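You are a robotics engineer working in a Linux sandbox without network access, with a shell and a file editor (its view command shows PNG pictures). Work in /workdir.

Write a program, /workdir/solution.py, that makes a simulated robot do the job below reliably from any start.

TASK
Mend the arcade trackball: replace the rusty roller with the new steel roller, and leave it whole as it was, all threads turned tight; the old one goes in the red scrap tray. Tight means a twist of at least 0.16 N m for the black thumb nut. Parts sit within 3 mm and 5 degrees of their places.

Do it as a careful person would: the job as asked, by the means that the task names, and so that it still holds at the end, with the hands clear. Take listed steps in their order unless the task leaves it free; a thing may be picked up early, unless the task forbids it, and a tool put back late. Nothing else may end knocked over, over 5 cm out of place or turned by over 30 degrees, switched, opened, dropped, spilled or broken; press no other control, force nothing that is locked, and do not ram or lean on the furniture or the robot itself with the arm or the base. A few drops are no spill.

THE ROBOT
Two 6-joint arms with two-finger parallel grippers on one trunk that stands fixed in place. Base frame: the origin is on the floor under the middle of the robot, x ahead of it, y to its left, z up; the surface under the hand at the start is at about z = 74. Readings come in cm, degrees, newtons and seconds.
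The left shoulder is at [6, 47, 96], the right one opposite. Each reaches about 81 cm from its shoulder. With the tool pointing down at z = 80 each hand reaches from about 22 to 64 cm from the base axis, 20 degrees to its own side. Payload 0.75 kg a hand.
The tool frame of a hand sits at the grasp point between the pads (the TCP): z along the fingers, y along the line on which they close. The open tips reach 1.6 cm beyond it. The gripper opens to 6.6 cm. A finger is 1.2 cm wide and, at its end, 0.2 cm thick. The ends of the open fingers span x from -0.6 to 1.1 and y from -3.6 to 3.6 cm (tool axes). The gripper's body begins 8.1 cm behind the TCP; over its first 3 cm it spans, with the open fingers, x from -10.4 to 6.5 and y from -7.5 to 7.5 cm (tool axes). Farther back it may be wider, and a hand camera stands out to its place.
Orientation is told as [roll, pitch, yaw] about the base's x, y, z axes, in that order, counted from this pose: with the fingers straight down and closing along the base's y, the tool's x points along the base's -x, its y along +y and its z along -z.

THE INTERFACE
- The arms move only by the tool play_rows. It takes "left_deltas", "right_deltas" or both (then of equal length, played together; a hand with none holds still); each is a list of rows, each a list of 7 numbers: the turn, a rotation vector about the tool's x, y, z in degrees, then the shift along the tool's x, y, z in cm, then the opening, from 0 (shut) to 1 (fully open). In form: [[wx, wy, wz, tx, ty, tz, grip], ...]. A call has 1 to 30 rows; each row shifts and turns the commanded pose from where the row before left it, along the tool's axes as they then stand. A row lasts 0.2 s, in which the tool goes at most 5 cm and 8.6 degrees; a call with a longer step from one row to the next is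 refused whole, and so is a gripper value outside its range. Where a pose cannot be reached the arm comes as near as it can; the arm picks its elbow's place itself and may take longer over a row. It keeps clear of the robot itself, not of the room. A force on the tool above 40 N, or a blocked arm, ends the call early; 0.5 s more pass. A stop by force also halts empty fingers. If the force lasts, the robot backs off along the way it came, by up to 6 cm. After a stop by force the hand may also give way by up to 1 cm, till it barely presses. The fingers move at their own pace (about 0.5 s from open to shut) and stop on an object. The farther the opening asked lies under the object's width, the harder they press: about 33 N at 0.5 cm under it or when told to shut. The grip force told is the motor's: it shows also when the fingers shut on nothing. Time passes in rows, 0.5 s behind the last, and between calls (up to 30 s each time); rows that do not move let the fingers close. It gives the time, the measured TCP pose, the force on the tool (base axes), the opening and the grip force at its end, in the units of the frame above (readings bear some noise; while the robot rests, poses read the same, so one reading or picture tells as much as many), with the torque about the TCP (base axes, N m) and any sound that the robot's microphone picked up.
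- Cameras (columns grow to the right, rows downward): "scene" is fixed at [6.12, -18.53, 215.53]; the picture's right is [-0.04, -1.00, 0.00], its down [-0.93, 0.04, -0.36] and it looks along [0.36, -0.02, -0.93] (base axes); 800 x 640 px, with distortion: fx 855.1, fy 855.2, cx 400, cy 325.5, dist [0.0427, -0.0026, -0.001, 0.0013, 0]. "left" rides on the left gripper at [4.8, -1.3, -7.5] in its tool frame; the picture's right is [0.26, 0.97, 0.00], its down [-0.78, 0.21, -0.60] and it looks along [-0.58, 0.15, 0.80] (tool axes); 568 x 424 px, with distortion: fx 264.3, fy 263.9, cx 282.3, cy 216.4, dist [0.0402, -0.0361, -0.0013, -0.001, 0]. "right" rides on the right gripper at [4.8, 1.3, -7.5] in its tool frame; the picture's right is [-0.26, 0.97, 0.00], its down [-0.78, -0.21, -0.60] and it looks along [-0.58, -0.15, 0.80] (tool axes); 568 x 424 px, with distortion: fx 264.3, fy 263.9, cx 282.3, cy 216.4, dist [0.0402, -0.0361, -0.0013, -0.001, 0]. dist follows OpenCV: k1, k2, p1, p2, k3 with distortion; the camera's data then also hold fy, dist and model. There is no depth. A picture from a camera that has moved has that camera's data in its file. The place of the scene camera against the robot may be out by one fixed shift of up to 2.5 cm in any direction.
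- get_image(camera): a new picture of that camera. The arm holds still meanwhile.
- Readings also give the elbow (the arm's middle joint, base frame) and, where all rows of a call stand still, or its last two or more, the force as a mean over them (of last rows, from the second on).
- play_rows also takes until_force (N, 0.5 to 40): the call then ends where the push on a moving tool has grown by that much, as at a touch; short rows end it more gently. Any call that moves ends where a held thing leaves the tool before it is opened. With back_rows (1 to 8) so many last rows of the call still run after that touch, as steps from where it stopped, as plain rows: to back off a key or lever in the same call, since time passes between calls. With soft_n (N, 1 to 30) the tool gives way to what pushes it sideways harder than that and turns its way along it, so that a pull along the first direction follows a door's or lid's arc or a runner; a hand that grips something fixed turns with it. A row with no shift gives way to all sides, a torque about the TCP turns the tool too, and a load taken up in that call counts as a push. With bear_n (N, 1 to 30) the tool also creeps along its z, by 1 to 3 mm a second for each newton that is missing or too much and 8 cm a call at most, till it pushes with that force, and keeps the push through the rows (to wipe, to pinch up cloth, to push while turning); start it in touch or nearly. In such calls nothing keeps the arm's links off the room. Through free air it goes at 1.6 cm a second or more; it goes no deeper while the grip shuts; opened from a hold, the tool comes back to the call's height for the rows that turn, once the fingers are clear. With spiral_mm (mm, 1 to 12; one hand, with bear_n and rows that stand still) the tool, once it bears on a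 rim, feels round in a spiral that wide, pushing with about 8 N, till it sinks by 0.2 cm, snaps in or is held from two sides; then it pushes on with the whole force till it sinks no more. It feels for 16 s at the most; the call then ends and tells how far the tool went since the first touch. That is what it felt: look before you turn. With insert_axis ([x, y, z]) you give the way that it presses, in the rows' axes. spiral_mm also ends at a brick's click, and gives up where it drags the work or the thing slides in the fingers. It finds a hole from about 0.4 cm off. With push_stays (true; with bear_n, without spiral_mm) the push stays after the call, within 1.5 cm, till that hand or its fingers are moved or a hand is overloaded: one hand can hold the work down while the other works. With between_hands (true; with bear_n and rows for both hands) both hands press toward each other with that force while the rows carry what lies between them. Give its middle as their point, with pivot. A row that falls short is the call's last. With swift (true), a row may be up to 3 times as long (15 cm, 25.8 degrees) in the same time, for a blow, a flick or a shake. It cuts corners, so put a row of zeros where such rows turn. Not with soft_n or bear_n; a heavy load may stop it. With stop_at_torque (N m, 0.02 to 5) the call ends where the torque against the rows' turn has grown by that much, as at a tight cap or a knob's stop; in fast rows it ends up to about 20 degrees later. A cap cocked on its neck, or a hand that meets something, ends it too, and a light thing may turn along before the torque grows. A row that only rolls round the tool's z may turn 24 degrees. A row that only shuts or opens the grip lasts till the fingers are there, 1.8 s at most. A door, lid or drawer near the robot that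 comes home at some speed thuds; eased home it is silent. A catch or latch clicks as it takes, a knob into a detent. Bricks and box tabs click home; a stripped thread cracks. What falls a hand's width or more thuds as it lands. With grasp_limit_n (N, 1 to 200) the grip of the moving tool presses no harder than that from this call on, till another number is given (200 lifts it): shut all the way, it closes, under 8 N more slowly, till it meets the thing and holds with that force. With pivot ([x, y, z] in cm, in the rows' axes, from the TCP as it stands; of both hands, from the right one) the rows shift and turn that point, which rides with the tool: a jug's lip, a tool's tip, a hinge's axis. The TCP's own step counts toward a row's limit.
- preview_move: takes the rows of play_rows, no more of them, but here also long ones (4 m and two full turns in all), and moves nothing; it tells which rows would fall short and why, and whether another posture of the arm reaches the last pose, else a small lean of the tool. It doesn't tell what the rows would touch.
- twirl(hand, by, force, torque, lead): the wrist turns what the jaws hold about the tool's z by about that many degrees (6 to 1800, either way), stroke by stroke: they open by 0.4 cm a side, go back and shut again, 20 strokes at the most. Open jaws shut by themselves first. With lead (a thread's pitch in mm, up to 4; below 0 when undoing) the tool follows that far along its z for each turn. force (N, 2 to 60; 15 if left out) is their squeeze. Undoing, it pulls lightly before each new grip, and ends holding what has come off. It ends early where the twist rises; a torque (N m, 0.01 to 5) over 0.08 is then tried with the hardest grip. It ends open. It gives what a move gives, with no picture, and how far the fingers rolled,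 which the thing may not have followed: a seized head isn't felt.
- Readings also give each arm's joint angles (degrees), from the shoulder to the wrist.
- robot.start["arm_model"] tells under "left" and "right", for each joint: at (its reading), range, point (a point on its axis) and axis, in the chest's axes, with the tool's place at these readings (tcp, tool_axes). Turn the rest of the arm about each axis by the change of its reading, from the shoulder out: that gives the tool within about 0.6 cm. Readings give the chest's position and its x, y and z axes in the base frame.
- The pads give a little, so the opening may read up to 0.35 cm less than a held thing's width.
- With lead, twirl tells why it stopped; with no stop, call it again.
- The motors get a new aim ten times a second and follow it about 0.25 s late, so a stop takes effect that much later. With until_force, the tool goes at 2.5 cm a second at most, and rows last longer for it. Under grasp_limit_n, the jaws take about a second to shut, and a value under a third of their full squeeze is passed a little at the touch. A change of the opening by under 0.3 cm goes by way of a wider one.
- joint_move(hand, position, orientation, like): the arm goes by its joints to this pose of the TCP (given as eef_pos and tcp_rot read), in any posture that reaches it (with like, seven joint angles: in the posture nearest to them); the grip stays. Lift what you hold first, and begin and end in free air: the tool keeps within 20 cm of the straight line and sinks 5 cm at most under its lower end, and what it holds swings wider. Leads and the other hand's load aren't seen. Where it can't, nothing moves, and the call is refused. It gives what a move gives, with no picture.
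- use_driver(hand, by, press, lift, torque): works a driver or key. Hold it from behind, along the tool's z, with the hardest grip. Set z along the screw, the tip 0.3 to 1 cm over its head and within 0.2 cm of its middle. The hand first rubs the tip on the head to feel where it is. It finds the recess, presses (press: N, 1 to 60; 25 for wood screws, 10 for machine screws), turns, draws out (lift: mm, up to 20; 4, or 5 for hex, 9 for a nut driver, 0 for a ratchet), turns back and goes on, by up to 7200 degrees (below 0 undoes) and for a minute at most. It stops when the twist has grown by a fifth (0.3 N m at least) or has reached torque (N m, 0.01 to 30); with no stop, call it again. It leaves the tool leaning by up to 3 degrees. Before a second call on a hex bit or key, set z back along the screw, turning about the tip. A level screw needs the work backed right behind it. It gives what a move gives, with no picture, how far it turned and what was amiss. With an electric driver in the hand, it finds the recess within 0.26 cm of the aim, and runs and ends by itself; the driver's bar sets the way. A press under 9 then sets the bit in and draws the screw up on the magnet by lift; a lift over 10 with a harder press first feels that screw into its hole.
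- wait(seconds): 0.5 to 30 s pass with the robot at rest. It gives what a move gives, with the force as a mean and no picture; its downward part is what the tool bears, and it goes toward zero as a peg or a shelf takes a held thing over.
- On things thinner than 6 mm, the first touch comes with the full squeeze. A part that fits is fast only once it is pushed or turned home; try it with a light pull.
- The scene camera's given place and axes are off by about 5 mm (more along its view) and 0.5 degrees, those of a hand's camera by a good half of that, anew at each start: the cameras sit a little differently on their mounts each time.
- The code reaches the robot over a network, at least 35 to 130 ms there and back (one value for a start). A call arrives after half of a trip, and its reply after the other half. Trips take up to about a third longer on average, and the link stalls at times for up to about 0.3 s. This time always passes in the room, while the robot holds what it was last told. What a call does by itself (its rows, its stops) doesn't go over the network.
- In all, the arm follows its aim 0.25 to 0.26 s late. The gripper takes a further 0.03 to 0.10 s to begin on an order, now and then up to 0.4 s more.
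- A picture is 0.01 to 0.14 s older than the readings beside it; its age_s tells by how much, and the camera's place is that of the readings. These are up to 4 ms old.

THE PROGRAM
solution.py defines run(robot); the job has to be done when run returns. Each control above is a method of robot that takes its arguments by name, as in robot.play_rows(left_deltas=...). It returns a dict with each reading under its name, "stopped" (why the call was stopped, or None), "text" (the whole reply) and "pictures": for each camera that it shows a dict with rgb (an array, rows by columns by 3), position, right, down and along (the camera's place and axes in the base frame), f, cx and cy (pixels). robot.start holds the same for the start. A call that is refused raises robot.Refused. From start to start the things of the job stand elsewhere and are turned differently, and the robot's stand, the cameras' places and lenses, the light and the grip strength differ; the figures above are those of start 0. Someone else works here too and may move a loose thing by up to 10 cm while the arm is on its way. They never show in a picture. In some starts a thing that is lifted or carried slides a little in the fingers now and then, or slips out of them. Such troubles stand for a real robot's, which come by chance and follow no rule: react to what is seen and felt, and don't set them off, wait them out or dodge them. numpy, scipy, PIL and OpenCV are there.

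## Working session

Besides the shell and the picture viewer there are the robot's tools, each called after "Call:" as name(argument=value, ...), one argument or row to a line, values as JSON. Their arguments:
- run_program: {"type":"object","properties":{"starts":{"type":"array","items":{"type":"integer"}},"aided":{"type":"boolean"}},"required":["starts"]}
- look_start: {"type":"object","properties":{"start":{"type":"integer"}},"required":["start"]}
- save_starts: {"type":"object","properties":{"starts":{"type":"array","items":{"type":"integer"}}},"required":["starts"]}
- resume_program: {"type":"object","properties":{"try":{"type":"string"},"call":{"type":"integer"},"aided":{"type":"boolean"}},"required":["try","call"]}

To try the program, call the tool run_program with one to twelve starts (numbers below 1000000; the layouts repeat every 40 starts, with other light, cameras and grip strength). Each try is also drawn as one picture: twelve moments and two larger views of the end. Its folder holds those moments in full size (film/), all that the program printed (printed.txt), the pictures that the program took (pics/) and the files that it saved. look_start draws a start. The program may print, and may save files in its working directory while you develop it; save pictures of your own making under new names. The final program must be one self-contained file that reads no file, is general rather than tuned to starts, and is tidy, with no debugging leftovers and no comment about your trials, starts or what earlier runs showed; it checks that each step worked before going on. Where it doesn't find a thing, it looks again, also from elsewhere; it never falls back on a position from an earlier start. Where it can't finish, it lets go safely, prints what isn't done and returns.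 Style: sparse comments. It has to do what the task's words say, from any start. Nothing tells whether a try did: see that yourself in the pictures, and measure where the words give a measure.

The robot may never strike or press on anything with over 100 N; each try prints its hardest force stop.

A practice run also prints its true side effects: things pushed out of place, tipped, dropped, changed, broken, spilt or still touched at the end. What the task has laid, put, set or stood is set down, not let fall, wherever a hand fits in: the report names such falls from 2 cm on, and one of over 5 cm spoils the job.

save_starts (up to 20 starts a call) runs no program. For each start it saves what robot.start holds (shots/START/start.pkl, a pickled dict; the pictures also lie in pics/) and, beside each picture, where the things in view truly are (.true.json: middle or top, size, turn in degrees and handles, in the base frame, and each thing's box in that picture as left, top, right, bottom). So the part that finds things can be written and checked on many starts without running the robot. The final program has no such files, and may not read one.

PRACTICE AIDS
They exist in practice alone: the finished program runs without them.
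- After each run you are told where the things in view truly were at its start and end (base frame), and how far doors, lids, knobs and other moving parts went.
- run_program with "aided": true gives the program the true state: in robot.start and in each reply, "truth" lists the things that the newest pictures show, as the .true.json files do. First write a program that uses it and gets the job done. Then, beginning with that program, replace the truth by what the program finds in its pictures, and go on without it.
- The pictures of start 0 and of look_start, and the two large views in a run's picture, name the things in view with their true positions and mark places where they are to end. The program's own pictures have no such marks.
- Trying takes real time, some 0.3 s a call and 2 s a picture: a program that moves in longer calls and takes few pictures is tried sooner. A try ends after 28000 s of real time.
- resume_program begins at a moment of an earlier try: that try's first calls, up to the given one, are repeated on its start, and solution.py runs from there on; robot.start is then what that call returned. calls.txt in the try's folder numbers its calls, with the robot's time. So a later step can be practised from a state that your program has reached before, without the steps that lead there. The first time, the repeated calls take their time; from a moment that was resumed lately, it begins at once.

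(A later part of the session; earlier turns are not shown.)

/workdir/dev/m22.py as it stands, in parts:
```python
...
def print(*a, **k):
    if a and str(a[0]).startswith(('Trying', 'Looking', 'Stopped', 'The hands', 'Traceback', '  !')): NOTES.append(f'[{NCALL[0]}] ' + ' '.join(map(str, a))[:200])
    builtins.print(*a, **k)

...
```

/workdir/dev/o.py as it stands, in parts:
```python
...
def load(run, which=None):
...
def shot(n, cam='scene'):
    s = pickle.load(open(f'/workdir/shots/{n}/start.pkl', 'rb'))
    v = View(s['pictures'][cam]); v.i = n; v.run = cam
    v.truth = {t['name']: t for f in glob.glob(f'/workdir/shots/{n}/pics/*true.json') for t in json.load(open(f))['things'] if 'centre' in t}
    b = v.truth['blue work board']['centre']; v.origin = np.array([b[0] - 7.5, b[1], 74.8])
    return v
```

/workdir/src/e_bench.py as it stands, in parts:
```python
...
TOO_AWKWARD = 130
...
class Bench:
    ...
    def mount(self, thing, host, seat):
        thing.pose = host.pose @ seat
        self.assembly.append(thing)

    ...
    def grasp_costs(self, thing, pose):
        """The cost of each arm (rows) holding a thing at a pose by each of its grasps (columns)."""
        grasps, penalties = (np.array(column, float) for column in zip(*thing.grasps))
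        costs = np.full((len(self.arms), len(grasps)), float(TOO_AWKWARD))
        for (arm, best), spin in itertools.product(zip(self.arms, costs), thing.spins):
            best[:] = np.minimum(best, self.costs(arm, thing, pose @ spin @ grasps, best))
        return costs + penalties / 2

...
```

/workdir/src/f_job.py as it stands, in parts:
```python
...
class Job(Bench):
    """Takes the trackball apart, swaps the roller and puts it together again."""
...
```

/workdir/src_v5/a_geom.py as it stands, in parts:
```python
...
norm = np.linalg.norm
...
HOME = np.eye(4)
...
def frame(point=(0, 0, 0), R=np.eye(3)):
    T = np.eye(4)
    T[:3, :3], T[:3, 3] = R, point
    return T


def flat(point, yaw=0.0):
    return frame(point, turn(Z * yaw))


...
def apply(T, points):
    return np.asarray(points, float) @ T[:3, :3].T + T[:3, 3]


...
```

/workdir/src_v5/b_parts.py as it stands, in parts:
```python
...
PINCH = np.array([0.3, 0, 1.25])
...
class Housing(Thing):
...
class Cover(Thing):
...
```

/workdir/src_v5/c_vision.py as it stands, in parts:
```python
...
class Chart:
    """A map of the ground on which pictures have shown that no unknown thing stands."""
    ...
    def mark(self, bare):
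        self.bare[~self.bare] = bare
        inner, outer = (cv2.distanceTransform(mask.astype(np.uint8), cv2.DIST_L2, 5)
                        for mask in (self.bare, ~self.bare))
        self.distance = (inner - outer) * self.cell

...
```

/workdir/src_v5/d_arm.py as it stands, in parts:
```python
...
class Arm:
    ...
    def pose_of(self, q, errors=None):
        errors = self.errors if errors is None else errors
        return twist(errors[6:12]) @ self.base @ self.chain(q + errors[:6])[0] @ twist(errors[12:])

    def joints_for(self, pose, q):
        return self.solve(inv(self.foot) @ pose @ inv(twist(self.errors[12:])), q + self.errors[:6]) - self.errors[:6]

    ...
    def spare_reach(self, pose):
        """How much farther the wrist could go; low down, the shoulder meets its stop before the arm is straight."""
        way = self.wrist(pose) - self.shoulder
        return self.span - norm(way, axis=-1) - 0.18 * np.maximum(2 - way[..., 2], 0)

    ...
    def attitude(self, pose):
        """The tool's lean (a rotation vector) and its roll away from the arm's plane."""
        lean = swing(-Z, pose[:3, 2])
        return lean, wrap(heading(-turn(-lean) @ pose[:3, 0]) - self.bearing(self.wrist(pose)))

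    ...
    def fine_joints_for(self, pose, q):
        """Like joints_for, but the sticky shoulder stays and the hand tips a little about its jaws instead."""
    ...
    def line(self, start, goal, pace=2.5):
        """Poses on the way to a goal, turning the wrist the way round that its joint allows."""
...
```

View /workdir/pics/m351.png

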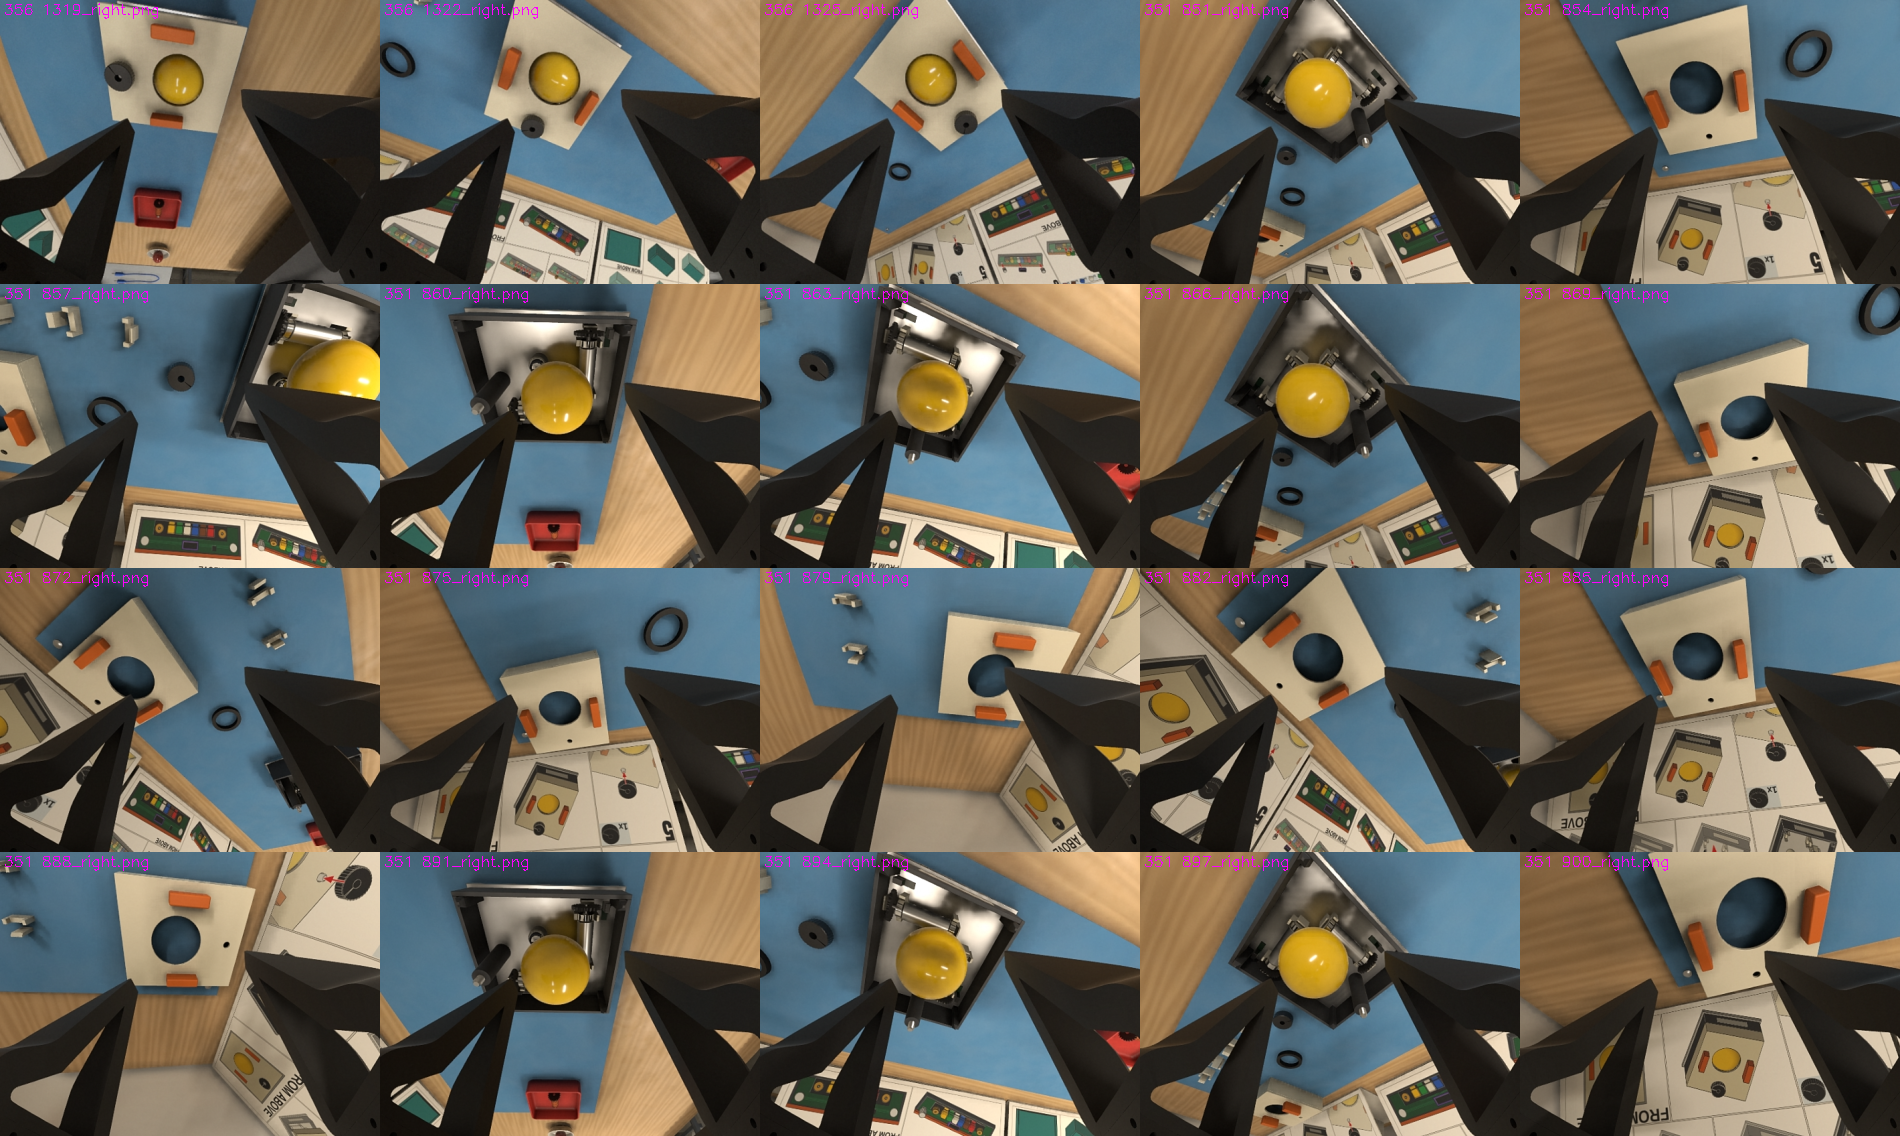

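Call:
run_program(
  starts=[320,324,327,340,346,350,352,357],
)

```text
start 320: the program ran to its end; ended at 1887 s after 1207 calls; force stops 0; side effects: none; picture: runs/057_start320/film.png
truly, at the start (base frame, cm): new steel roller middle [52.2, -38.3, 75.7], turned -55.0 degrees; large yellow ball middle [51.0, -14.0, 79.6], turned -90.0 degrees; cream trackball cover middle [51.9, -14.0, 80.7], turned -90.0 degrees; black thumb nut middle [56.6, -14.0, 82.0], turned -90.0 degrees; red scrap tray top [52.5, 17.0, 75.2], turned -90.0 degrees; red scrap tray middle [52.5, 17.0, 76.0], turned -90.0 degrees; arcade trackball housing middle [51.9, -14.0, 78.3], turned -90.0 degrees; red trackball ball middle [50.3, 36.7, 76.4], turned 26.0 degrees; small white dish middle [50.3, 36.7, 75.0], turned 26.0 degrees; blue work board middle [58.5, -14.0, 75.4], turned -90.0 degrees
truly, at the end (base frame, cm): new steel roller middle [48.4, -15.7, 77.1], turned -90.0 degrees; steel roller middle [52.8, -11.4, 77.1], turned 0.0 degrees; large yellow ball middle [50.9, -13.9, 79.6], turned -88.0 degrees; cream trackball cover middle [51.8, -14.0, 80.7], turned -90.0 degrees; black thumb nut middle [56.6, -14.0, 82.0], turned -88.0 degrees; rusty roller middle [52.6, 16.7, 76.1], turned -90.0 degrees; red scrap tray top [52.5, 17.0, 75.2], turned -90.0 degrees; red trackball ball middle [50.3, 36.7, 76.4], turned 26.0 degrees; small white dish middle [50.3, 36.7, 75.0], turned 26.0 degrees; red scrap tray middle [52.5, 17.0, 76.0], turned -90.0 degrees
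Done: find the parts
Done: take off the thumb nut
Done: take off the cover
Done: take out the ball
Done: put the rusty roller in the scrap tray
Done: seat the new roller
Done: seat the ball
Done: seat the cover
The twist on the thumb nut reads 0.46 N m.
The twist on the thumb nut reads 0.39 N m.
Done: screw the thumb nut tight
The trackball stands 0.08 cm from its place.
Done: slide the trackball back to its place

start 324: the program ran to its end; ended at 2063 s after 1367 calls; force stops 0; side effects: none; picture: runs/057_start324/film.png
truly, at the start (base frame, cm): new steel roller middle [51.1, -20.3, 75.7], turned 45.0 degrees; steel roller middle [47.8, -1.5, 77.1], turned 0.0 degrees; large yellow ball middle [46.0, -4.0, 79.6], turned -90.0 degrees; cream trackball cover middle [46.8, -4.0, 80.7], turned -90.0 degrees; black thumb nut middle [51.6, -4.0, 82.0], turned -90.0 degrees; red scrap tray top [47.5, 27.0, 75.2], turned -90.0 degrees; arcade trackball housing middle [46.9, -4.0, 78.3], turned -90.0 degrees; red scrap tray middle [47.5, 27.0, 76.0], turned -90.0 degrees; blue work board middle [53.5, -4.0, 75.4], turned -90.0 degrees
truly, at the end (base frame, cm): large yellow ball middle [45.9, -3.9, 79.6], turned -95.0 degrees; cream trackball cover middle [46.7, -4.0, 80.7], turned -90.0 degrees; black thumb nut middle [51.5, -3.9, 82.0], turned -26.0 degrees; rusty roller middle [47.6, 26.6, 76.1], turned -89.0 degrees; red scrap tray top [47.5, 27.0, 75.2], turned -90.0 degrees; red scrap tray middle [47.5, 27.0, 76.0], turned -90.0 degrees
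Done: find the parts
Done: take off the thumb nut
Done: take off the cover
Done: take out the ball
Done: put the rusty roller in the scrap tray
Done: seat the new roller
Done: seat the ball
Done: seat the cover
The twist on the thumb nut reads 0.26 N m.
The twist on the thumb nut reads 0.42 N m.
Done: screw the thumb nut tight
The trackball stands 0.13 cm from its place.
Done: slide the trackball back to its place

start 327: the program ran to its end; ended at 2178 s after 1342 calls; force stops 0; side effects: none; picture: runs/057_start327/film.png
truly, at the start (base frame, cm): new steel roller middle [50.2, -19.0, 75.7], turned 100.0 degrees; large yellow ball middle [46.0, -4.0, 79.6], turned -90.0 degrees; cream trackball cover middle [46.8, -4.0, 80.7], turned -90.0 degrees; black thumb nut middle [51.6, -4.0, 82.0], turned -90.0 degrees; red scrap tray top [47.5, 27.0, 75.2], turned -90.0 degrees; red scrap tray middle [47.5, 27.0, 76.0], turned -90.0 degrees; arcade trackball housing middle [46.9, -4.0, 78.3], turned -90.0 degrees; blue work board middle [53.5, -4.0, 75.4], turned -90.0 degrees; red trackball ball middle [49.9, 50.2, 76.4], turned -23.0 degrees; small white dish middle [49.9, 50.2, 75.0], turned -23.0 degrees
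truly, at the end (base frame, cm): large yellow ball middle [45.9, -3.9, 79.6], turned -96.0 degrees; cream trackball cover middle [46.9, -4.0, 80.7], turned -89.0 degrees; black thumb nut middle [51.6, -3.9, 82.0], turned -62.0 degrees; rusty roller middle [47.6, 26.6, 76.1], turned -89.0 degrees; red scrap tray top [47.5, 27.0, 75.2], turned -90.0 degrees; red trackball ball middle [49.9, 50.2, 76.4], turned -23.0 degrees; red scrap tray middle [47.5, 27.0, 76.0], turned -90.0 degrees; small white dish middle [49.9, 50.2, 75.0], turned -23.0 degrees
Done: find the parts
Done: take off the thumb nut
Done: take off the cover
Done: take out the ball
Done: put the rusty roller in the scrap tray
Done: seat the new roller
Done: seat the ball
Done: seat the cover
The twist on the thumb nut reads 0.09 N m.
The twist on the thumb nut reads 0.33 N m.
The twist on the thumb nut reads 0.34 N m.
Done: screw the thumb nut tight
The trackball stands 0.09 cm from its place.
Done: slide the trackball back to its place

start 340: the program ran to its end; ended at 2049 s after 1327 calls; force stops 0; side effects: none; picture: runs/057_start340/film.png
truly, at the start (base frame, cm): new steel roller middle [53.1, -20.7, 76.1], turned 136.0 degrees; large yellow ball middle [46.0, -4.0, 79.6], turned -90.0 degrees; cream trackball cover middle [46.8, -4.0, 80.7], turned -90.0 degrees; black thumb nut middle [51.6, -4.0, 82.0], turned -90.0 degrees; red scrap tray top [47.5, 27.0, 75.2], turned -90.0 degrees; arcade trackball housing middle [46.9, -4.0, 78.3], turned -90.0 degrees; red scrap tray middle [47.5, 27.0, 76.0], turned -90.0 degrees; blue work board middle [53.5, -4.0, 75.4], turned -90.0 degrees
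truly, at the end (base frame, cm): large yellow ball middle [46.1, -3.9, 79.6], turned -87.0 degrees; cream trackball cover middle [46.9, -3.9, 80.7], turned -90.0 degrees; black thumb nut middle [51.7, -3.8, 82.0], turned -136.0 degrees; rusty roller middle [47.5, 26.6, 76.1], turned -90.0 degrees; red scrap tray top [47.5, 27.0, 75.2], turned -90.0 degrees; red trackball ball middle [47.4, 45.3, 76.4], turned 14.0 degrees; small white dish middle [47.4, 45.3, 75.0], turned 14.0 degrees; red scrap tray middle [47.5, 27.0, 76.0], turned -90.0 degrees
Done: find the parts
Done: take off the thumb nut
Done: take off the cover
Done: take out the ball
Done: put the rusty roller in the scrap tray
Done: seat the new roller
Done: seat the ball
Done: seat the cover
The twist on the thumb nut reads 0.43 N m.
The twist on the thumb nut reads 0.28 N m.
Done: screw the thumb nut tight
The trackball stands 0.14 cm from its place.
Done: slide the trackball back to its place

start 346: the program ran to its end; ended at 2119 s after 1328 calls; force stops 0; side effects: none; picture: runs/057_start346/film.png
truly, at the start (base frame, cm): new steel roller middle [53.1, -27.5, 75.7], turned -102.0 degrees; large yellow ball middle [51.0, -9.0, 79.6], turned -90.0 degrees; cream trackball cover middle [51.9, -9.0, 80.7], turned -90.0 degrees; black thumb nut middle [56.6, -9.0, 82.0], turned -90.0 degrees; red scrap tray top [52.5, 22.0, 75.2], turned -90.0 degrees; arcade trackball housing middle [51.9, -9.0, 78.3], turned -90.0 degrees; red scrap tray middle [52.5, 22.0, 76.0], turned -90.0 degrees; blue work board middle [58.5, -9.0, 75.4], turned -90.0 degrees
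truly, at the end (base frame, cm): new steel roller middle [48.6, -10.9, 77.1], turned -90.0 degrees; steel roller middle [52.9, -6.5, 77.1], turned 0.0 degrees; large yellow ball middle [51.1, -9.0, 79.6], turned -87.0 degrees; cream trackball cover middle [51.9, -9.1, 80.7], turned -90.0 degrees; black thumb nut middle [56.7, -9.1, 82.0], turned -145.0 degrees; rusty roller middle [52.5, 21.8, 76.1], turned -91.0 degrees; red scrap tray top [52.5, 22.0, 75.2], turned -90.0 degrees; red trackball ball middle [55.9, 48.5, 76.4], turned -13.0 degrees; small white dish middle [55.9, 48.5, 75.0], turned -13.0 degrees; red scrap tray middle [52.5, 22.0, 76.0], turned -90.0 degrees
Done: find the parts
Done: take off the thumb nut
Done: take off the cover
Done: take out the ball
Trying again, because the rusty roller slipped out of the fingers.
Done: put the rusty roller in the scrap tray
Done: seat the new roller
Done: seat the ball
Done: seat the cover
The twist on the thumb nut reads 0.39 N m.
The twist on the thumb nut reads 0.47 N m.
Done: screw the thumb nut tight
The trackball stands 0.16 cm from its place.
Done: slide the trackball back to its place

start 350: the program ran to its end; ended at 1857 s after 1178 calls; force stops 0; side effects: none; picture: runs/057_start350/film.png
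truly, at the start (base frame, cm): new steel roller middle [59.1, -16.5, 75.7], turned 109.0 degrees; large yellow ball middle [46.0, -9.0, 79.6], turned -90.0 degrees; cream trackball cover middle [46.8, -9.0, 80.7], turned -90.0 degrees; black thumb nut middle [51.6, -9.0, 82.0], turned -90.0 degrees; red scrap tray top [47.5, 22.0, 75.2], turned -90.0 degrees; red scrap tray middle [47.5, 22.0, 76.0], turned -90.0 degrees; arcade trackball housing middle [46.9, -9.0, 78.3], turned -90.0 degrees; blue work board middle [53.5, -9.0, 75.4], turned -90.0 degrees
truly, at the end (base frame, cm): new steel roller middle [43.5, -10.7, 77.1], turned -91.0 degrees; steel roller middle [47.9, -6.4, 77.1], turned -1.0 degrees; large yellow ball middle [46.0, -8.9, 79.6], turned -89.0 degrees; cream trackball cover middle [46.8, -9.0, 80.7], turned -91.0 degrees; black thumb nut middle [51.6, -9.0, 82.0], turned -18.0 degrees; rusty roller middle [47.6, 21.6, 76.1], turned -91.0 degrees; red scrap tray top [47.5, 22.0, 75.2], turned -90.0 degrees; red trackball ball middle [46.7, 44.5, 76.4], turned 15.0 degrees; small white dish middle [46.7, 44.5, 75.0], turned 15.0 degrees; red scrap tray middle [47.5, 22.0, 76.0], turned -90.0 degrees
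Done: find the parts
Done: take off the thumb nut
Done: take off the cover
Done: take out the ball
Done: put the rusty roller in the scrap tray
Done: seat the new roller
Done: seat the ball
Done: seat the cover
The twist on the thumb nut reads 0.39 N m.
The twist on the thumb nut reads 0.41 N m.
Done: screw the thumb nut tight
The trackball stands 0.08 cm from its place.
Done: slide the trackball back to its place

start 352: the program ran to its end; ended at 2123 s after 1386 calls; force stops 0; side effects: none; picture: runs/057_start352/film.png
truly, at the start (base frame, cm): new steel roller middle [40.4, -26.8, 75.5], turned -167.0 degrees; large yellow ball middle [46.0, -4.0, 79.6], turned -90.0 degrees; cream trackball cover middle [46.8, -4.0, 80.7], turned -90.0 degrees; black thumb nut middle [51.6, -4.0, 82.0], turned -90.0 degrees; red scrap tray top [47.5, 27.0, 75.2], turned -90.0 degrees; arcade trackball housing middle [46.9, -4.0, 78.3], turned -90.0 degrees; blue work board middle [53.5, -4.0, 75.4], turned -90.0 degrees; red scrap tray middle [47.5, 27.0, 76.0], turned -90.0 degrees
truly, at the end (base frame, cm): new steel roller middle [43.6, -5.9, 77.1], turned -89.0 degrees; steel roller middle [47.8, -1.5, 77.1], turned 0.0 degrees; large yellow ball middle [46.0, -4.0, 79.6], turned -91.0 degrees; cream trackball cover middle [46.9, -4.1, 80.7], turned -89.0 degrees; black thumb nut middle [51.7, -4.0, 82.0], turned -26.0 degrees; rusty roller middle [47.4, 26.7, 76.1], turned -89.0 degrees; red scrap tray top [47.5, 27.0, 75.2], turned -90.0 degrees; red trackball ball middle [47.5, 51.8, 76.4], turned -9.0 degrees; small white dish middle [47.5, 51.8, 75.0], turned -9.0 degrees; red scrap tray middle [47.5, 27.0, 76.0], turned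 -90.0 degrees
Done: find the parts
Done: take off the thumb nut
Done: take off the cover
Done: take out the ball
Done: put the rusty roller in the scrap tray
Done: seat the new roller
Done: seat the ball
Done: seat the cover
The twist on the thumb nut reads 0.45 N m.
The twist on the thumb nut reads 0.45 N m.
Done: screw the thumb nut tight
Trying again, because the right arm stopped short: out of reach.
The trackball stands 0.10 cm from its place.
Done: slide the trackball back to its place

start 357: the program ran to its end; ended at 2010 s after 1295 calls; force stops 0; side effects: none; picture: runs/057_start357/film.png
truly, at the start (base frame, cm): new steel roller middle [35.1, -0.7, 74.9], turned 6.0 degrees; large yellow ball middle [46.0, -4.0, 79.6], turned -90.0 degrees; cream trackball cover middle [46.8, -4.0, 80.7], turned -90.0 degrees; black thumb nut middle [51.6, -4.0, 82.0], turned -90.0 degrees; red scrap tray top [47.5, 27.0, 75.2], turned -90.0 degrees; red scrap tray middle [47.5, 27.0, 76.0], turned -90.0 degrees; arcade trackball housing middle [46.9, -4.0, 78.3], turned -90.0 degrees; blue work board middle [53.5, -4.0, 75.4], turned -90.0 degrees; red trackball ball middle [48.6, 49.6, 76.4], turned 15.0 degrees; small white dish middle [48.6, 49.6, 75.0], turned 15.0 degrees
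truly, at the end (base frame, cm): new steel roller middle [43.4, -5.8, 77.1], turned -91.0 degrees; steel roller middle [47.9, -1.6, 77.1], turned -1.0 degrees; large yellow ball middle [46.0, -4.1, 79.6], turned -98.0 degrees; cream trackball cover middle [46.9, -4.1, 80.7], turned -90.0 degrees; black thumb nut middle [51.6, -4.2, 82.0], turned -68.0 degrees; red trackball ball middle [48.6, 49.6, 76.4], turned 15.0 degrees; red scrap tray middle [47.5, 27.0, 76.0], turned -90.0 degrees; small white dish middle [48.6, 49.6, 75.0], turned 15.0 degrees
Done: find the parts
Done: take off the thumb nut
Done: take off the cover
Done: take out the ball
Done: put the rusty roller in the scrap tray
Done: seat the new roller
Done: seat the ball
Done: seat the cover
The twist on the thumb nut reads 0.35 N m.
The twist on the thumb nut reads 0.32 N m.
The twist on the thumb nut reads 0.39 N m.
Done: screw the thumb nut tight
Trying again, because the right arm stopped short: out of reach.
The trackball stands 0.14 cm from its place.
Done: slide the trackball back to its place
```

```bash
cd /workdir; python3 dev/last_open.py 057_start324 057_start327 057_start340; python3 - <<'E'
import glob,cv2,os,numpy as np
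num=lambda f:int(os.path.basename(f).split('_')[0])
fs=sorted(glob.glob('runs/057_start357/pics/*.png'),key=num)[-15:]+sorted(glob.glob('runs/057_start352/pics/*.png'),key=num)[-15:]
ims=[]
for f in fs:
    im=cv2.resize(cv2.imread(f),(340,254),interpolation=cv2.INTER_AREA); cv2.putText(im,f[14:17]+' '+os.path.basename(f),(3,14),0,.5,(255,0,255)); ims.append(im)
cv2.imwrite('pics/m357.png',np.vstack([np.hstack(ims[i:i+5]) for i in range(0,len(ims),5)]))
E
cat > dev/rock.py <<'E'
exec(open('/workdir/dev/o.py').read())
class R: pass
for n in (1, 2, 0, 23):
    r = R(); r.start = pickle.load(open(f'shots/{n}/start.pkl', 'rb'))
    J = Job(r); o = shot(n).origin
    J.right.base = J.left.base = frame(-o)
    J.housing.pose = HOME; J.board.pose = flat((7.5, 0, 0))
    J.mount(J.ball, J.housing, Housing.ball_seat); J.mount(J.cover, J.housing, Housing.cover_seat); J.mount(J.nut, J.cover, Cover.nut_seat)
    J.chart = Chart(J.ground); J.chart.mark(True)
    goal = J.cover.pose
    costs = J.grasp_costs(J.cover, goal)
    ys = np.array([apply(t, PINCH)[1] for t, _ in J.cover.grasps])
    for ai, arm in enumerate(J.arms):
        for side in (-1, 1):
            c = costs[ai] + 1000 * (ys * side < 0)
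            if c.min() >= TOO_AWKWARD: continue
            grasp = J.cover.grasps[c.argmin()][0]
            q = arm.q
            for p in arm.line(arm.pose, goal @ grasp): q = arm.joints_for(p, q)
            out = []
            for a in (6, -6):
                q2 = q
                for p in arm.line(goal @ grasp, goal @ flat((0, 0, 0), a) @ grasp, 0.3): q2 = arm.fine_joints_for(p, q2)
                out.append((np.round(q2 - q, 1), round(float(arm.spare_reach(arm.pose_of(q2))), 2), round(float(arm.spare_reach(p)), 2)))
            print(n, o[:2], arm.side, side, 'cost %.0f lean %.0f spare %.2f' % (c.min(), norm(arm.attitude(goal @ grasp)[0]), arm.spare_reach(goal @ grasp)), np.round(q), *out)
    if n == 1: print(J.right.limits.T)
E
python3 dev/rock.py
```

```text
1 [46. -4.] right -1 cost 1 lean 0 spare 3.61 [43. 52. 51.  0. 77. 43.] (array([ 0.1,  0. , -0. , -0.7, -1.1, -5.8]), 3.61, 3.2) (array([-0.1,  0. ,  0. ,  0.9,  1. ,  5.7]), 3.61, 3.99)
1 [46. -4.] right 1 cost 29 lean 20 spare 2.21 [ 54.  58.  42. -17.  69.  59.] (array([-0.7,  0. , -0.6,  3.6,  0.9, -7.8]), 2.12, 2.98) (array([ 0.7,  0. ,  0.8, -3.8, -0.9,  7.9]), 2.32, 1.43)
1 [46. -4.] left 1 cost 28 lean 18 spare 2.44 [  54.   57.   44.  -16.   69. -122.] (array([ 1. ,  0. ,  0.3, -2.1,  0.8,  7.4]), 2.49, 2.15) (array([-0.9,  0. , -0.2,  1.9, -1. , -7.3]), 2.42, 2.65)
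[[-175. -104.    2. -175. -105. -175.]
 [ 175.   70.  178.  175.  126.  175.]]
2 [46. -9.] right -1 cost 1 lean 0 spare 6.92 [39. 44. 67.  0. 70. 39.] (array([ 0.1,  0. , -0. , -0.7, -1.1, -5.7]), 6.92, 6.5) (array([-0.1,  0. ,  0. ,  0.9,  1. ,  5.6]), 6.92, 7.31)
2 [46. -9.] right 1 cost 5 lean 4 spare 2.29 [47. 56. 43. -3. 78. 47.] (array([ 0. ,  0. , -0. ,  0.9,  0.7, -6.1]), 2.28, 2.63) (array([-0. ,  0. ,  0.1, -1.1, -0.6,  6.2]), 2.29, 1.97)
0 [ 51. -14.] right -1 cost 1 lean 0 spare 5.78 [32. 46. 62.  0. 72. 32.] (array([ 0.1,  0. , -0. , -0.5, -1.2, -5.8]), 5.78, 5.34) (array([-0.1,  0. ,  0. ,  0.7,  1.1,  5.7]), 5.78, 6.2)
0 [ 51. -14.] right 1 cost 8 lean 6 spare 2.64 [40. 55. 45. -4. 75. 41.] (array([-0.1,  0. , -0.1,  1.2,  0.8, -6.3]), 2.63, 3.06) (array([ 0.1,  0. ,  0.1, -1.4, -0.7,  6.4]), 2.66, 2.25)
23 [51. -9.] right -1 cost 1 lean 0 spare 3.00 [36. 54. 47.  0. 79. 36.] (array([ 0.1,  0. , -0. , -0.6, -1.2, -5.8]), 3.0, 2.57) (array([-0.1,  0. ,  0. ,  0.8,  1.1,  5.8]), 3.01, 3.41)
23 [51. -9.] right 1 cost 24 lean 16 spare 2.36 [  47.   57.   43.  -12.   69. -130.] (array([-0.6,  0. , -0.5,  2.9,  1.2, -7.5]), 2.29, 3.06) (array([ 0.7,  0. ,  0.6, -3.3, -1.1,  7.7]), 2.45, 1.65)
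```

View /workdir/pics/m.png

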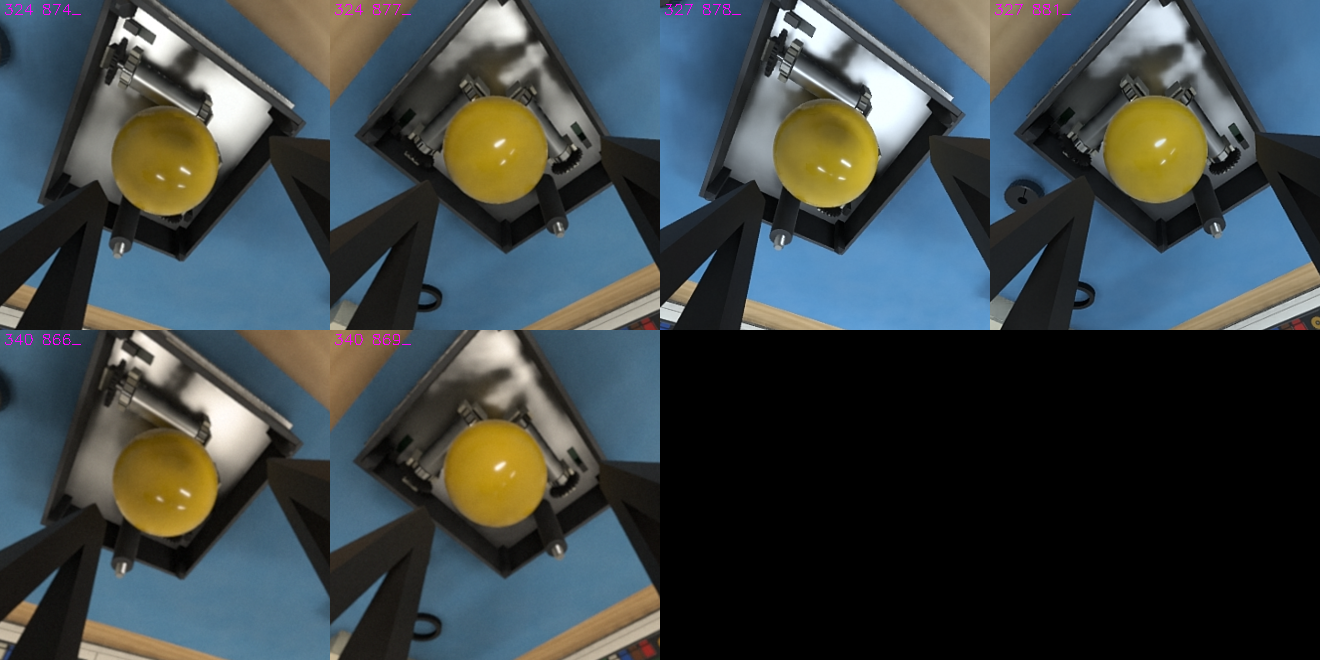

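View /workdir/pics/m357.png

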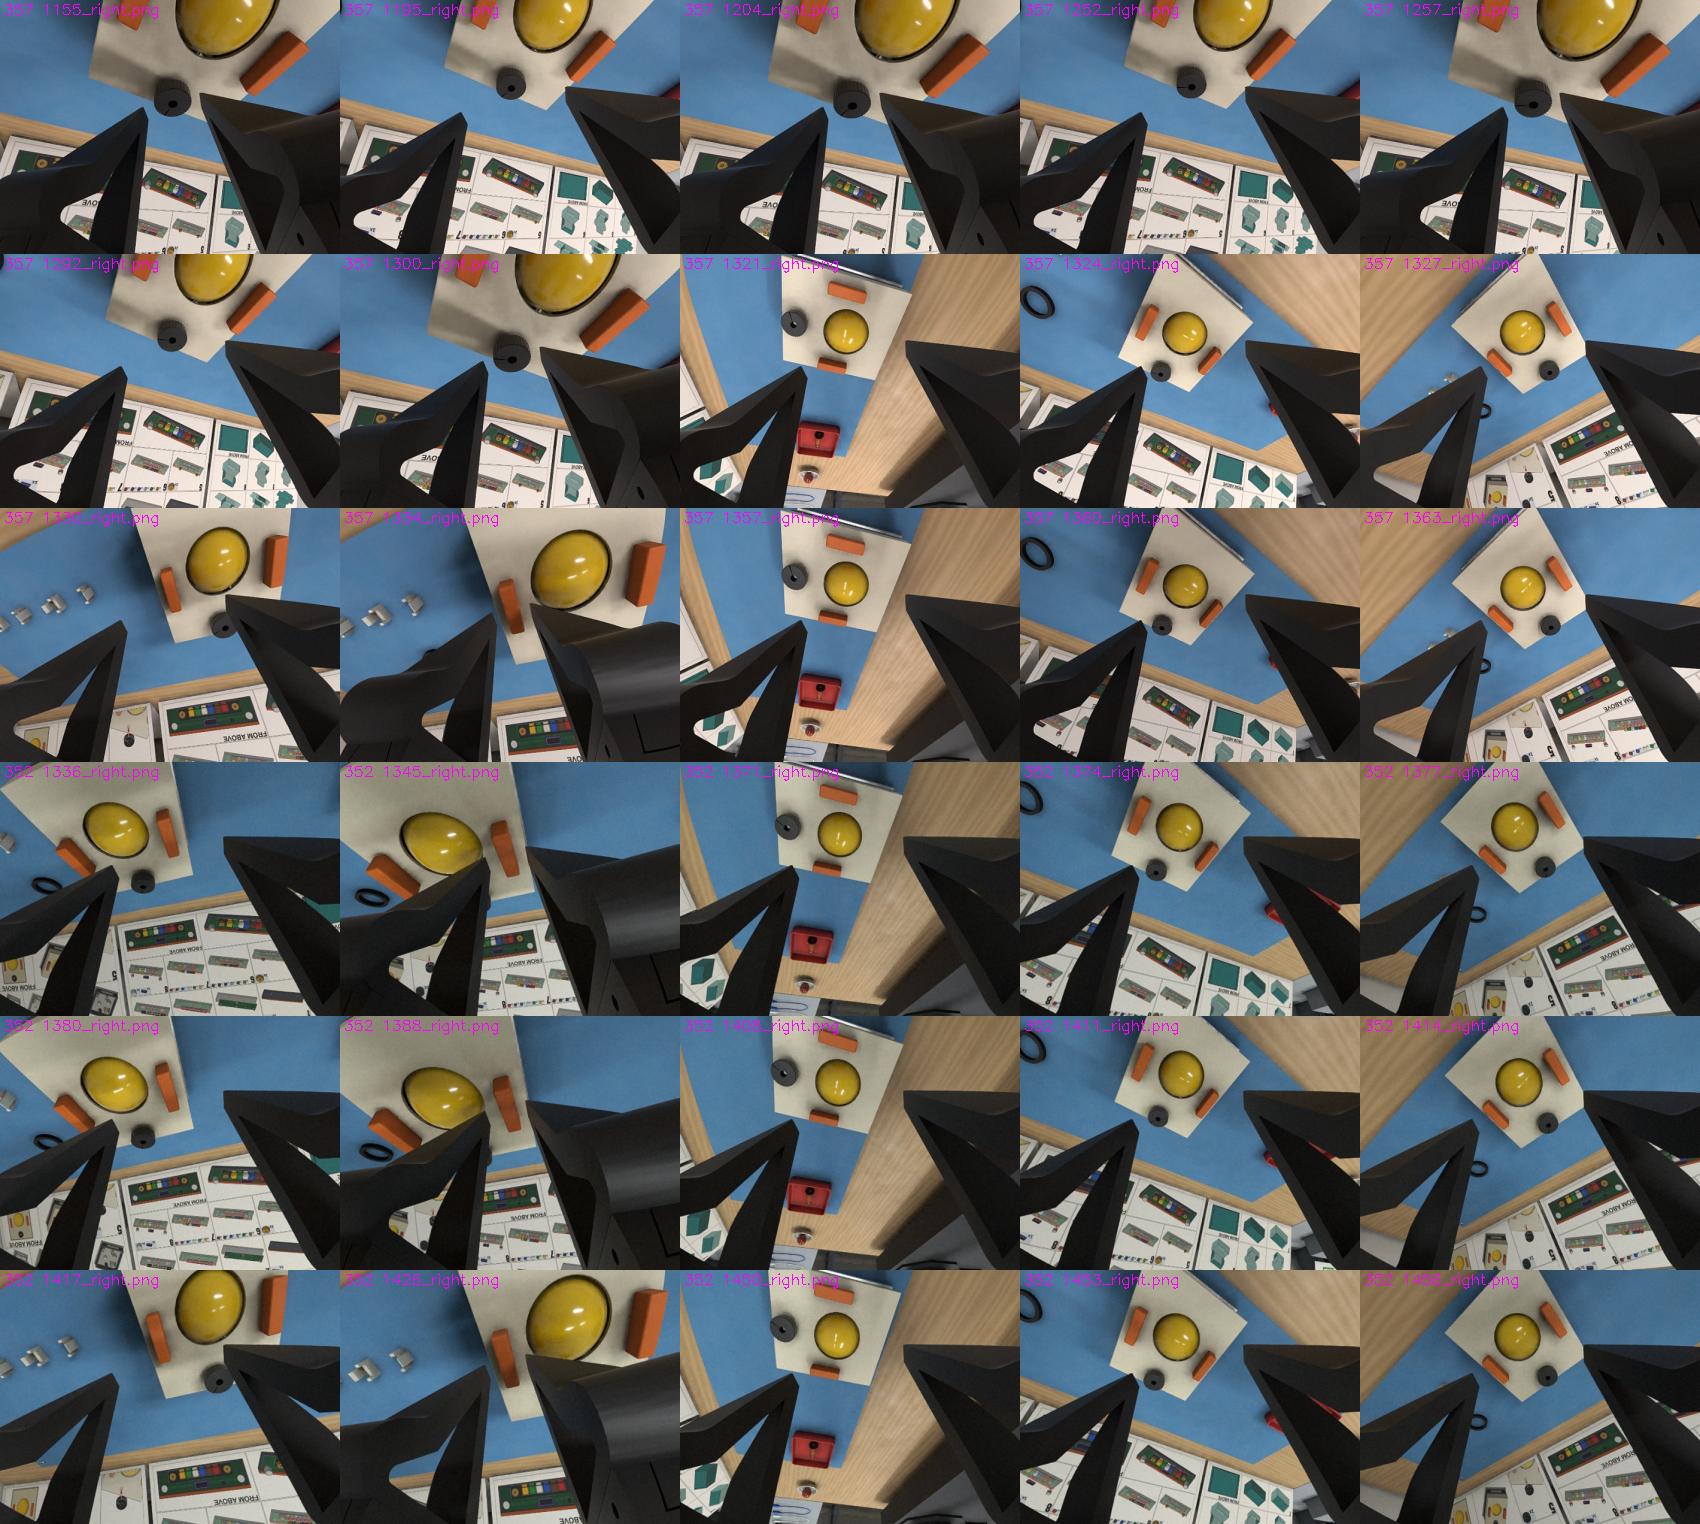

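```bash
cd /workdir && cmp solution.py final_v2.py && echo same && wc -l solution.py && python3 -m py_compile solution.py && echo compiled && grep -nE "open\(|imread|imwrite|pickle|truth|np\.load|np\.save|import " solution.py; echo ---; grep -nE "#" solution.py | head -80
```

```text
same
1601 solution.py
compiled
6:import contextlib
7:import functools
8:import itertools
10:import cv2
11:import numpy as np
12:from scipy.spatial.transform import Rotation
595:# Spread of the unknowns between readings and truth: joint zeros, the arm's foot, the tool.
---
31:# ---------------------------------------------------------------- geometry
174:# ---------------------------------------------------------------- the hand and the things
178:# Corners of the finger on the tool's +y side, with y counted from its pad.
194:# How far a fit may turn a thing about x, y, z and shift it along them.
365:# ---------------------------------------------------------------- pictures
368:# Soft colour classes of a = log(R/G), b = log(G/B) and v = log brightness against the board's.
384:# Metal mirrors what is around it, so any edge may be its outline.
588:# ---------------------------------------------------------------- arms
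592:# The hand must stay ahead of, or above, this edge of the room that the robot's stand needs.
595:# Spread of the unknowns between readings and truth: joint zeros, the arm's foot, the tool.
791:            # The controller ignores tiny steps unless a wiggle of the wrist goes with them.
886:# ---------------------------------------------------------------- the bench
953:    # ---- getting to know the place
1032:    # ---- finding things
1103:    # ---- moving about
1155:    # ---- choosing how to hold things and where to put them
1213:    # ---- handling
1363:# ---------------------------------------------------------------- the job
1367:# The hand leads the sinking nut by this much, so that it holds the trackball down.
1369:# Twists in N m. The joints' friction adds to the reading, so more than the asked 0.16 is wanted:
1370:# the peak twist once, or the firm twist over some degrees if something slips.
1472:        # A jerk of the thread may stop the arm; the pull tells either way whether it has taken.
```

```bash
cd /workdir && grep -nE '"""' solution.py | head -220; echo ---; grep -n "print(" solution.py
```

```text
1:"""Replaces the rusty roller of the arcade trackball.
5:"""
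24:    """A step could not be done."""
28:    """A step went wrong in a way that another try may mend."""
85:    """The rotation vector that takes direction a to direction b."""
95:    """Reweighted Gauss-Newton with a zero-mean prior on x."""
105:    """An axis-aligned box, cylinder or sphere; `rounded` names the axes in which it is round."""
148:        """Signed distance of points from the surface."""
206:    """Tool axes; a positive pitch swings the fingers out along `yaw`."""
211:    """The tool pose with axes R that has the tool's point `local` at `point`."""
229:    """Something on the bench, described in its own frame.
236:    """
248:        """Puts a penalty on the grasps that pinch where this hold does."""
253:        """How far it sticks out of the space that it would fill at a pose."""
337:    """Its x axis points to the toothed wheel, which the hand's camera should face."""
389:    """A picture with its lens; T is the camera's pose."""
429:        """Centre and area of each patch of a colour, largest first."""
435:        """Visible silhouette points of a part (in its frame), their picture normals and colours."""
472:        """Matches the outline to colour edges: points, pixels found, normals and how many were sought."""
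495:    """Values of an image at an array of pixels; zero outside it."""
504:    """Refines a part's pose on its edges. Gives the pose and the share of its outline that fits."""
523:    """How much of a colour points have, as the mean over the views that see them."""
533:    """Scores flat poses near a centre by the colours at a thing's signs. Gives the best few, best first."""
559:    """A map of the ground on which pictures have shown that no unknown thing stands."""
600:    """One arm, calibrated by its own camera and driven with its joints' friction made up for."""
619:        """Tool pose and Jacobian in the base frame."""
664:        """How much farther the wrist could go; low down, the shoulder meets its stop before the arm is straight."""
673:        """The tool's lean (a rotation vector) and its roll away from the arm's plane."""
678:        """How awkward each of an array of tool poses is; infinite if it is out of reach."""
698:        """Half the range over which each joint's aim can move while friction holds the joint."""
704:        """Takes the joints through a list of angles."""
740:        """Like joints_for, but the sticky shoulder stays and the hand tips a little about its jaws instead."""
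763:        """Poses on the way to a goal, turning the wrist the way round that its joint allows."""
782:        """Creeps to a nearby goal, unless something bears the hand."""
819:        """A pose from which the camera has a point just ahead of the fingertips, leaning if it must."""
829:        """Finds how the camera sits on the hand from the outline of the open fingers."""
854:        """Fits the arm's errors to (view, point, pixel) sightings."""
863:        """Fits the arm's errors and the board's place to the edges seen. Gives the share of them that fits."""
895:    """Knows where things are, and moves them about without touching others."""
921:        """Height of the ground under points, or of the deck of a thing that stands there."""
938:        """Records where a thing is; assembled parts shift together."""
956:        """A view from the fixed camera; an earlier picture fills in what the dark arms hide."""
969:        """Gives a view that shows the closed trackball, and its cover's pose in the robot's base frame."""
1003:        """Looks at the closed trackball from many sides to learn how the arm's readings are off."""
1035:        """Places where a thing seems to lie, with their scores, best first."""
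1052:        """Corrects a thing's pose by a little. Tells whether it was seen there."""
1059:        """Looks for a thing from three sides near a guessed pose. Gives the views if it is found."""
1080:        """Gets a thing's exact pose, searching ever more widely if it is not where it should be."""
1097:        """Makes sure that the loose parts still lie where they were last seen."""
1106:        """Distance of points from the nearest known thing."""
1133:        """Goes up just high enough to pass over everything, across, and down to the goal."""
1158:        """How awkward and how cramped each of an array of tool poses is."""
1172:        """The best tool pose that has a thing, held in this way, at a pose."""
1180:        """The cost of each arm (rows) holding a thing at a pose by each of its grasps (columns)."""
1188:        """The arm and the hold that suit all these grasp costs best."""
1196:        """A resting pose close to a point, in easy reach of the arms, with room for fingers all round."""
1216:        """A tool pose drawn back along the fingers by a depth, or until they have room to open."""
1223:        """Brings the open fingers round a thing, checking on the way where it (or its guide) is."""
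1244:        """Sees how the load really sits in the fingers."""
1255:        """Brings the load exactly over a seat. Gives the tool pose that would have it seated."""
1281:        """Drags the whole assembly over the board, by the grasp on a part that has the farthest to go.
1284:        """
1301:        """Empties the working hand: a load is set down at a free place."""
1309:        """Repeats an attempt until it succeeds; after a mishap it lets go and finds the things anew."""
1327:        """Arm, hold, host and seat for a thing's next move: straight there, or first to where it can be taken anew."""
1337:        """Moves a thing onto a seat of a host, until it is seen to sit there."""
1375:    """A hand that swings to and fro about the nut's axis; `middle` is its pose at angle zero in the nut's frame."""
1400:    """Takes the trackball apart, swaps the roller and puts it together again."""
1422:        """Turns the nut about once round, up (1) or down (-1) its thread, pausing after each stroke."""
1433:        """Pulls lightly on the held nut and watches whether the cover stays behind."""
1462:        """Presses the nut on the stud and turns it. Tells whether the thread has taken."""
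1487:        """Turns the nut on in small steps with the hardest grip. Tells whether it has come tight."""
1499:        """Runs the nut down with a grip that slips before it is tight, tightens it and sees if it is down."""
1539:        """Draws the open housing a little away from the new roller if it is in the hand's way."""
1558:        """How far the housing has carried any of its parts from where they belong on the board."""
1562:        """Slides the trackball back to where it stood, if it has crept."""
---
1152:            print(f'Looking from elsewhere, because {mishap}.')
1322:                print(f'Trying again, because {mishap}.')
1494:        print(f'The twist on the thumb nut reads {hand.arm.torque:.2f} N m.')
1566:        print(f'The trackball stands {self.creep():.2f} cm from its place.')
1594:            print('Done:', steps.pop(0)[0])
1597:        print(f'Stopped, because {trouble}. Not done:', '; '.join(name for name, _ in steps))
1601:        print(f'The hands could not be drawn back, because {trouble}.')
```

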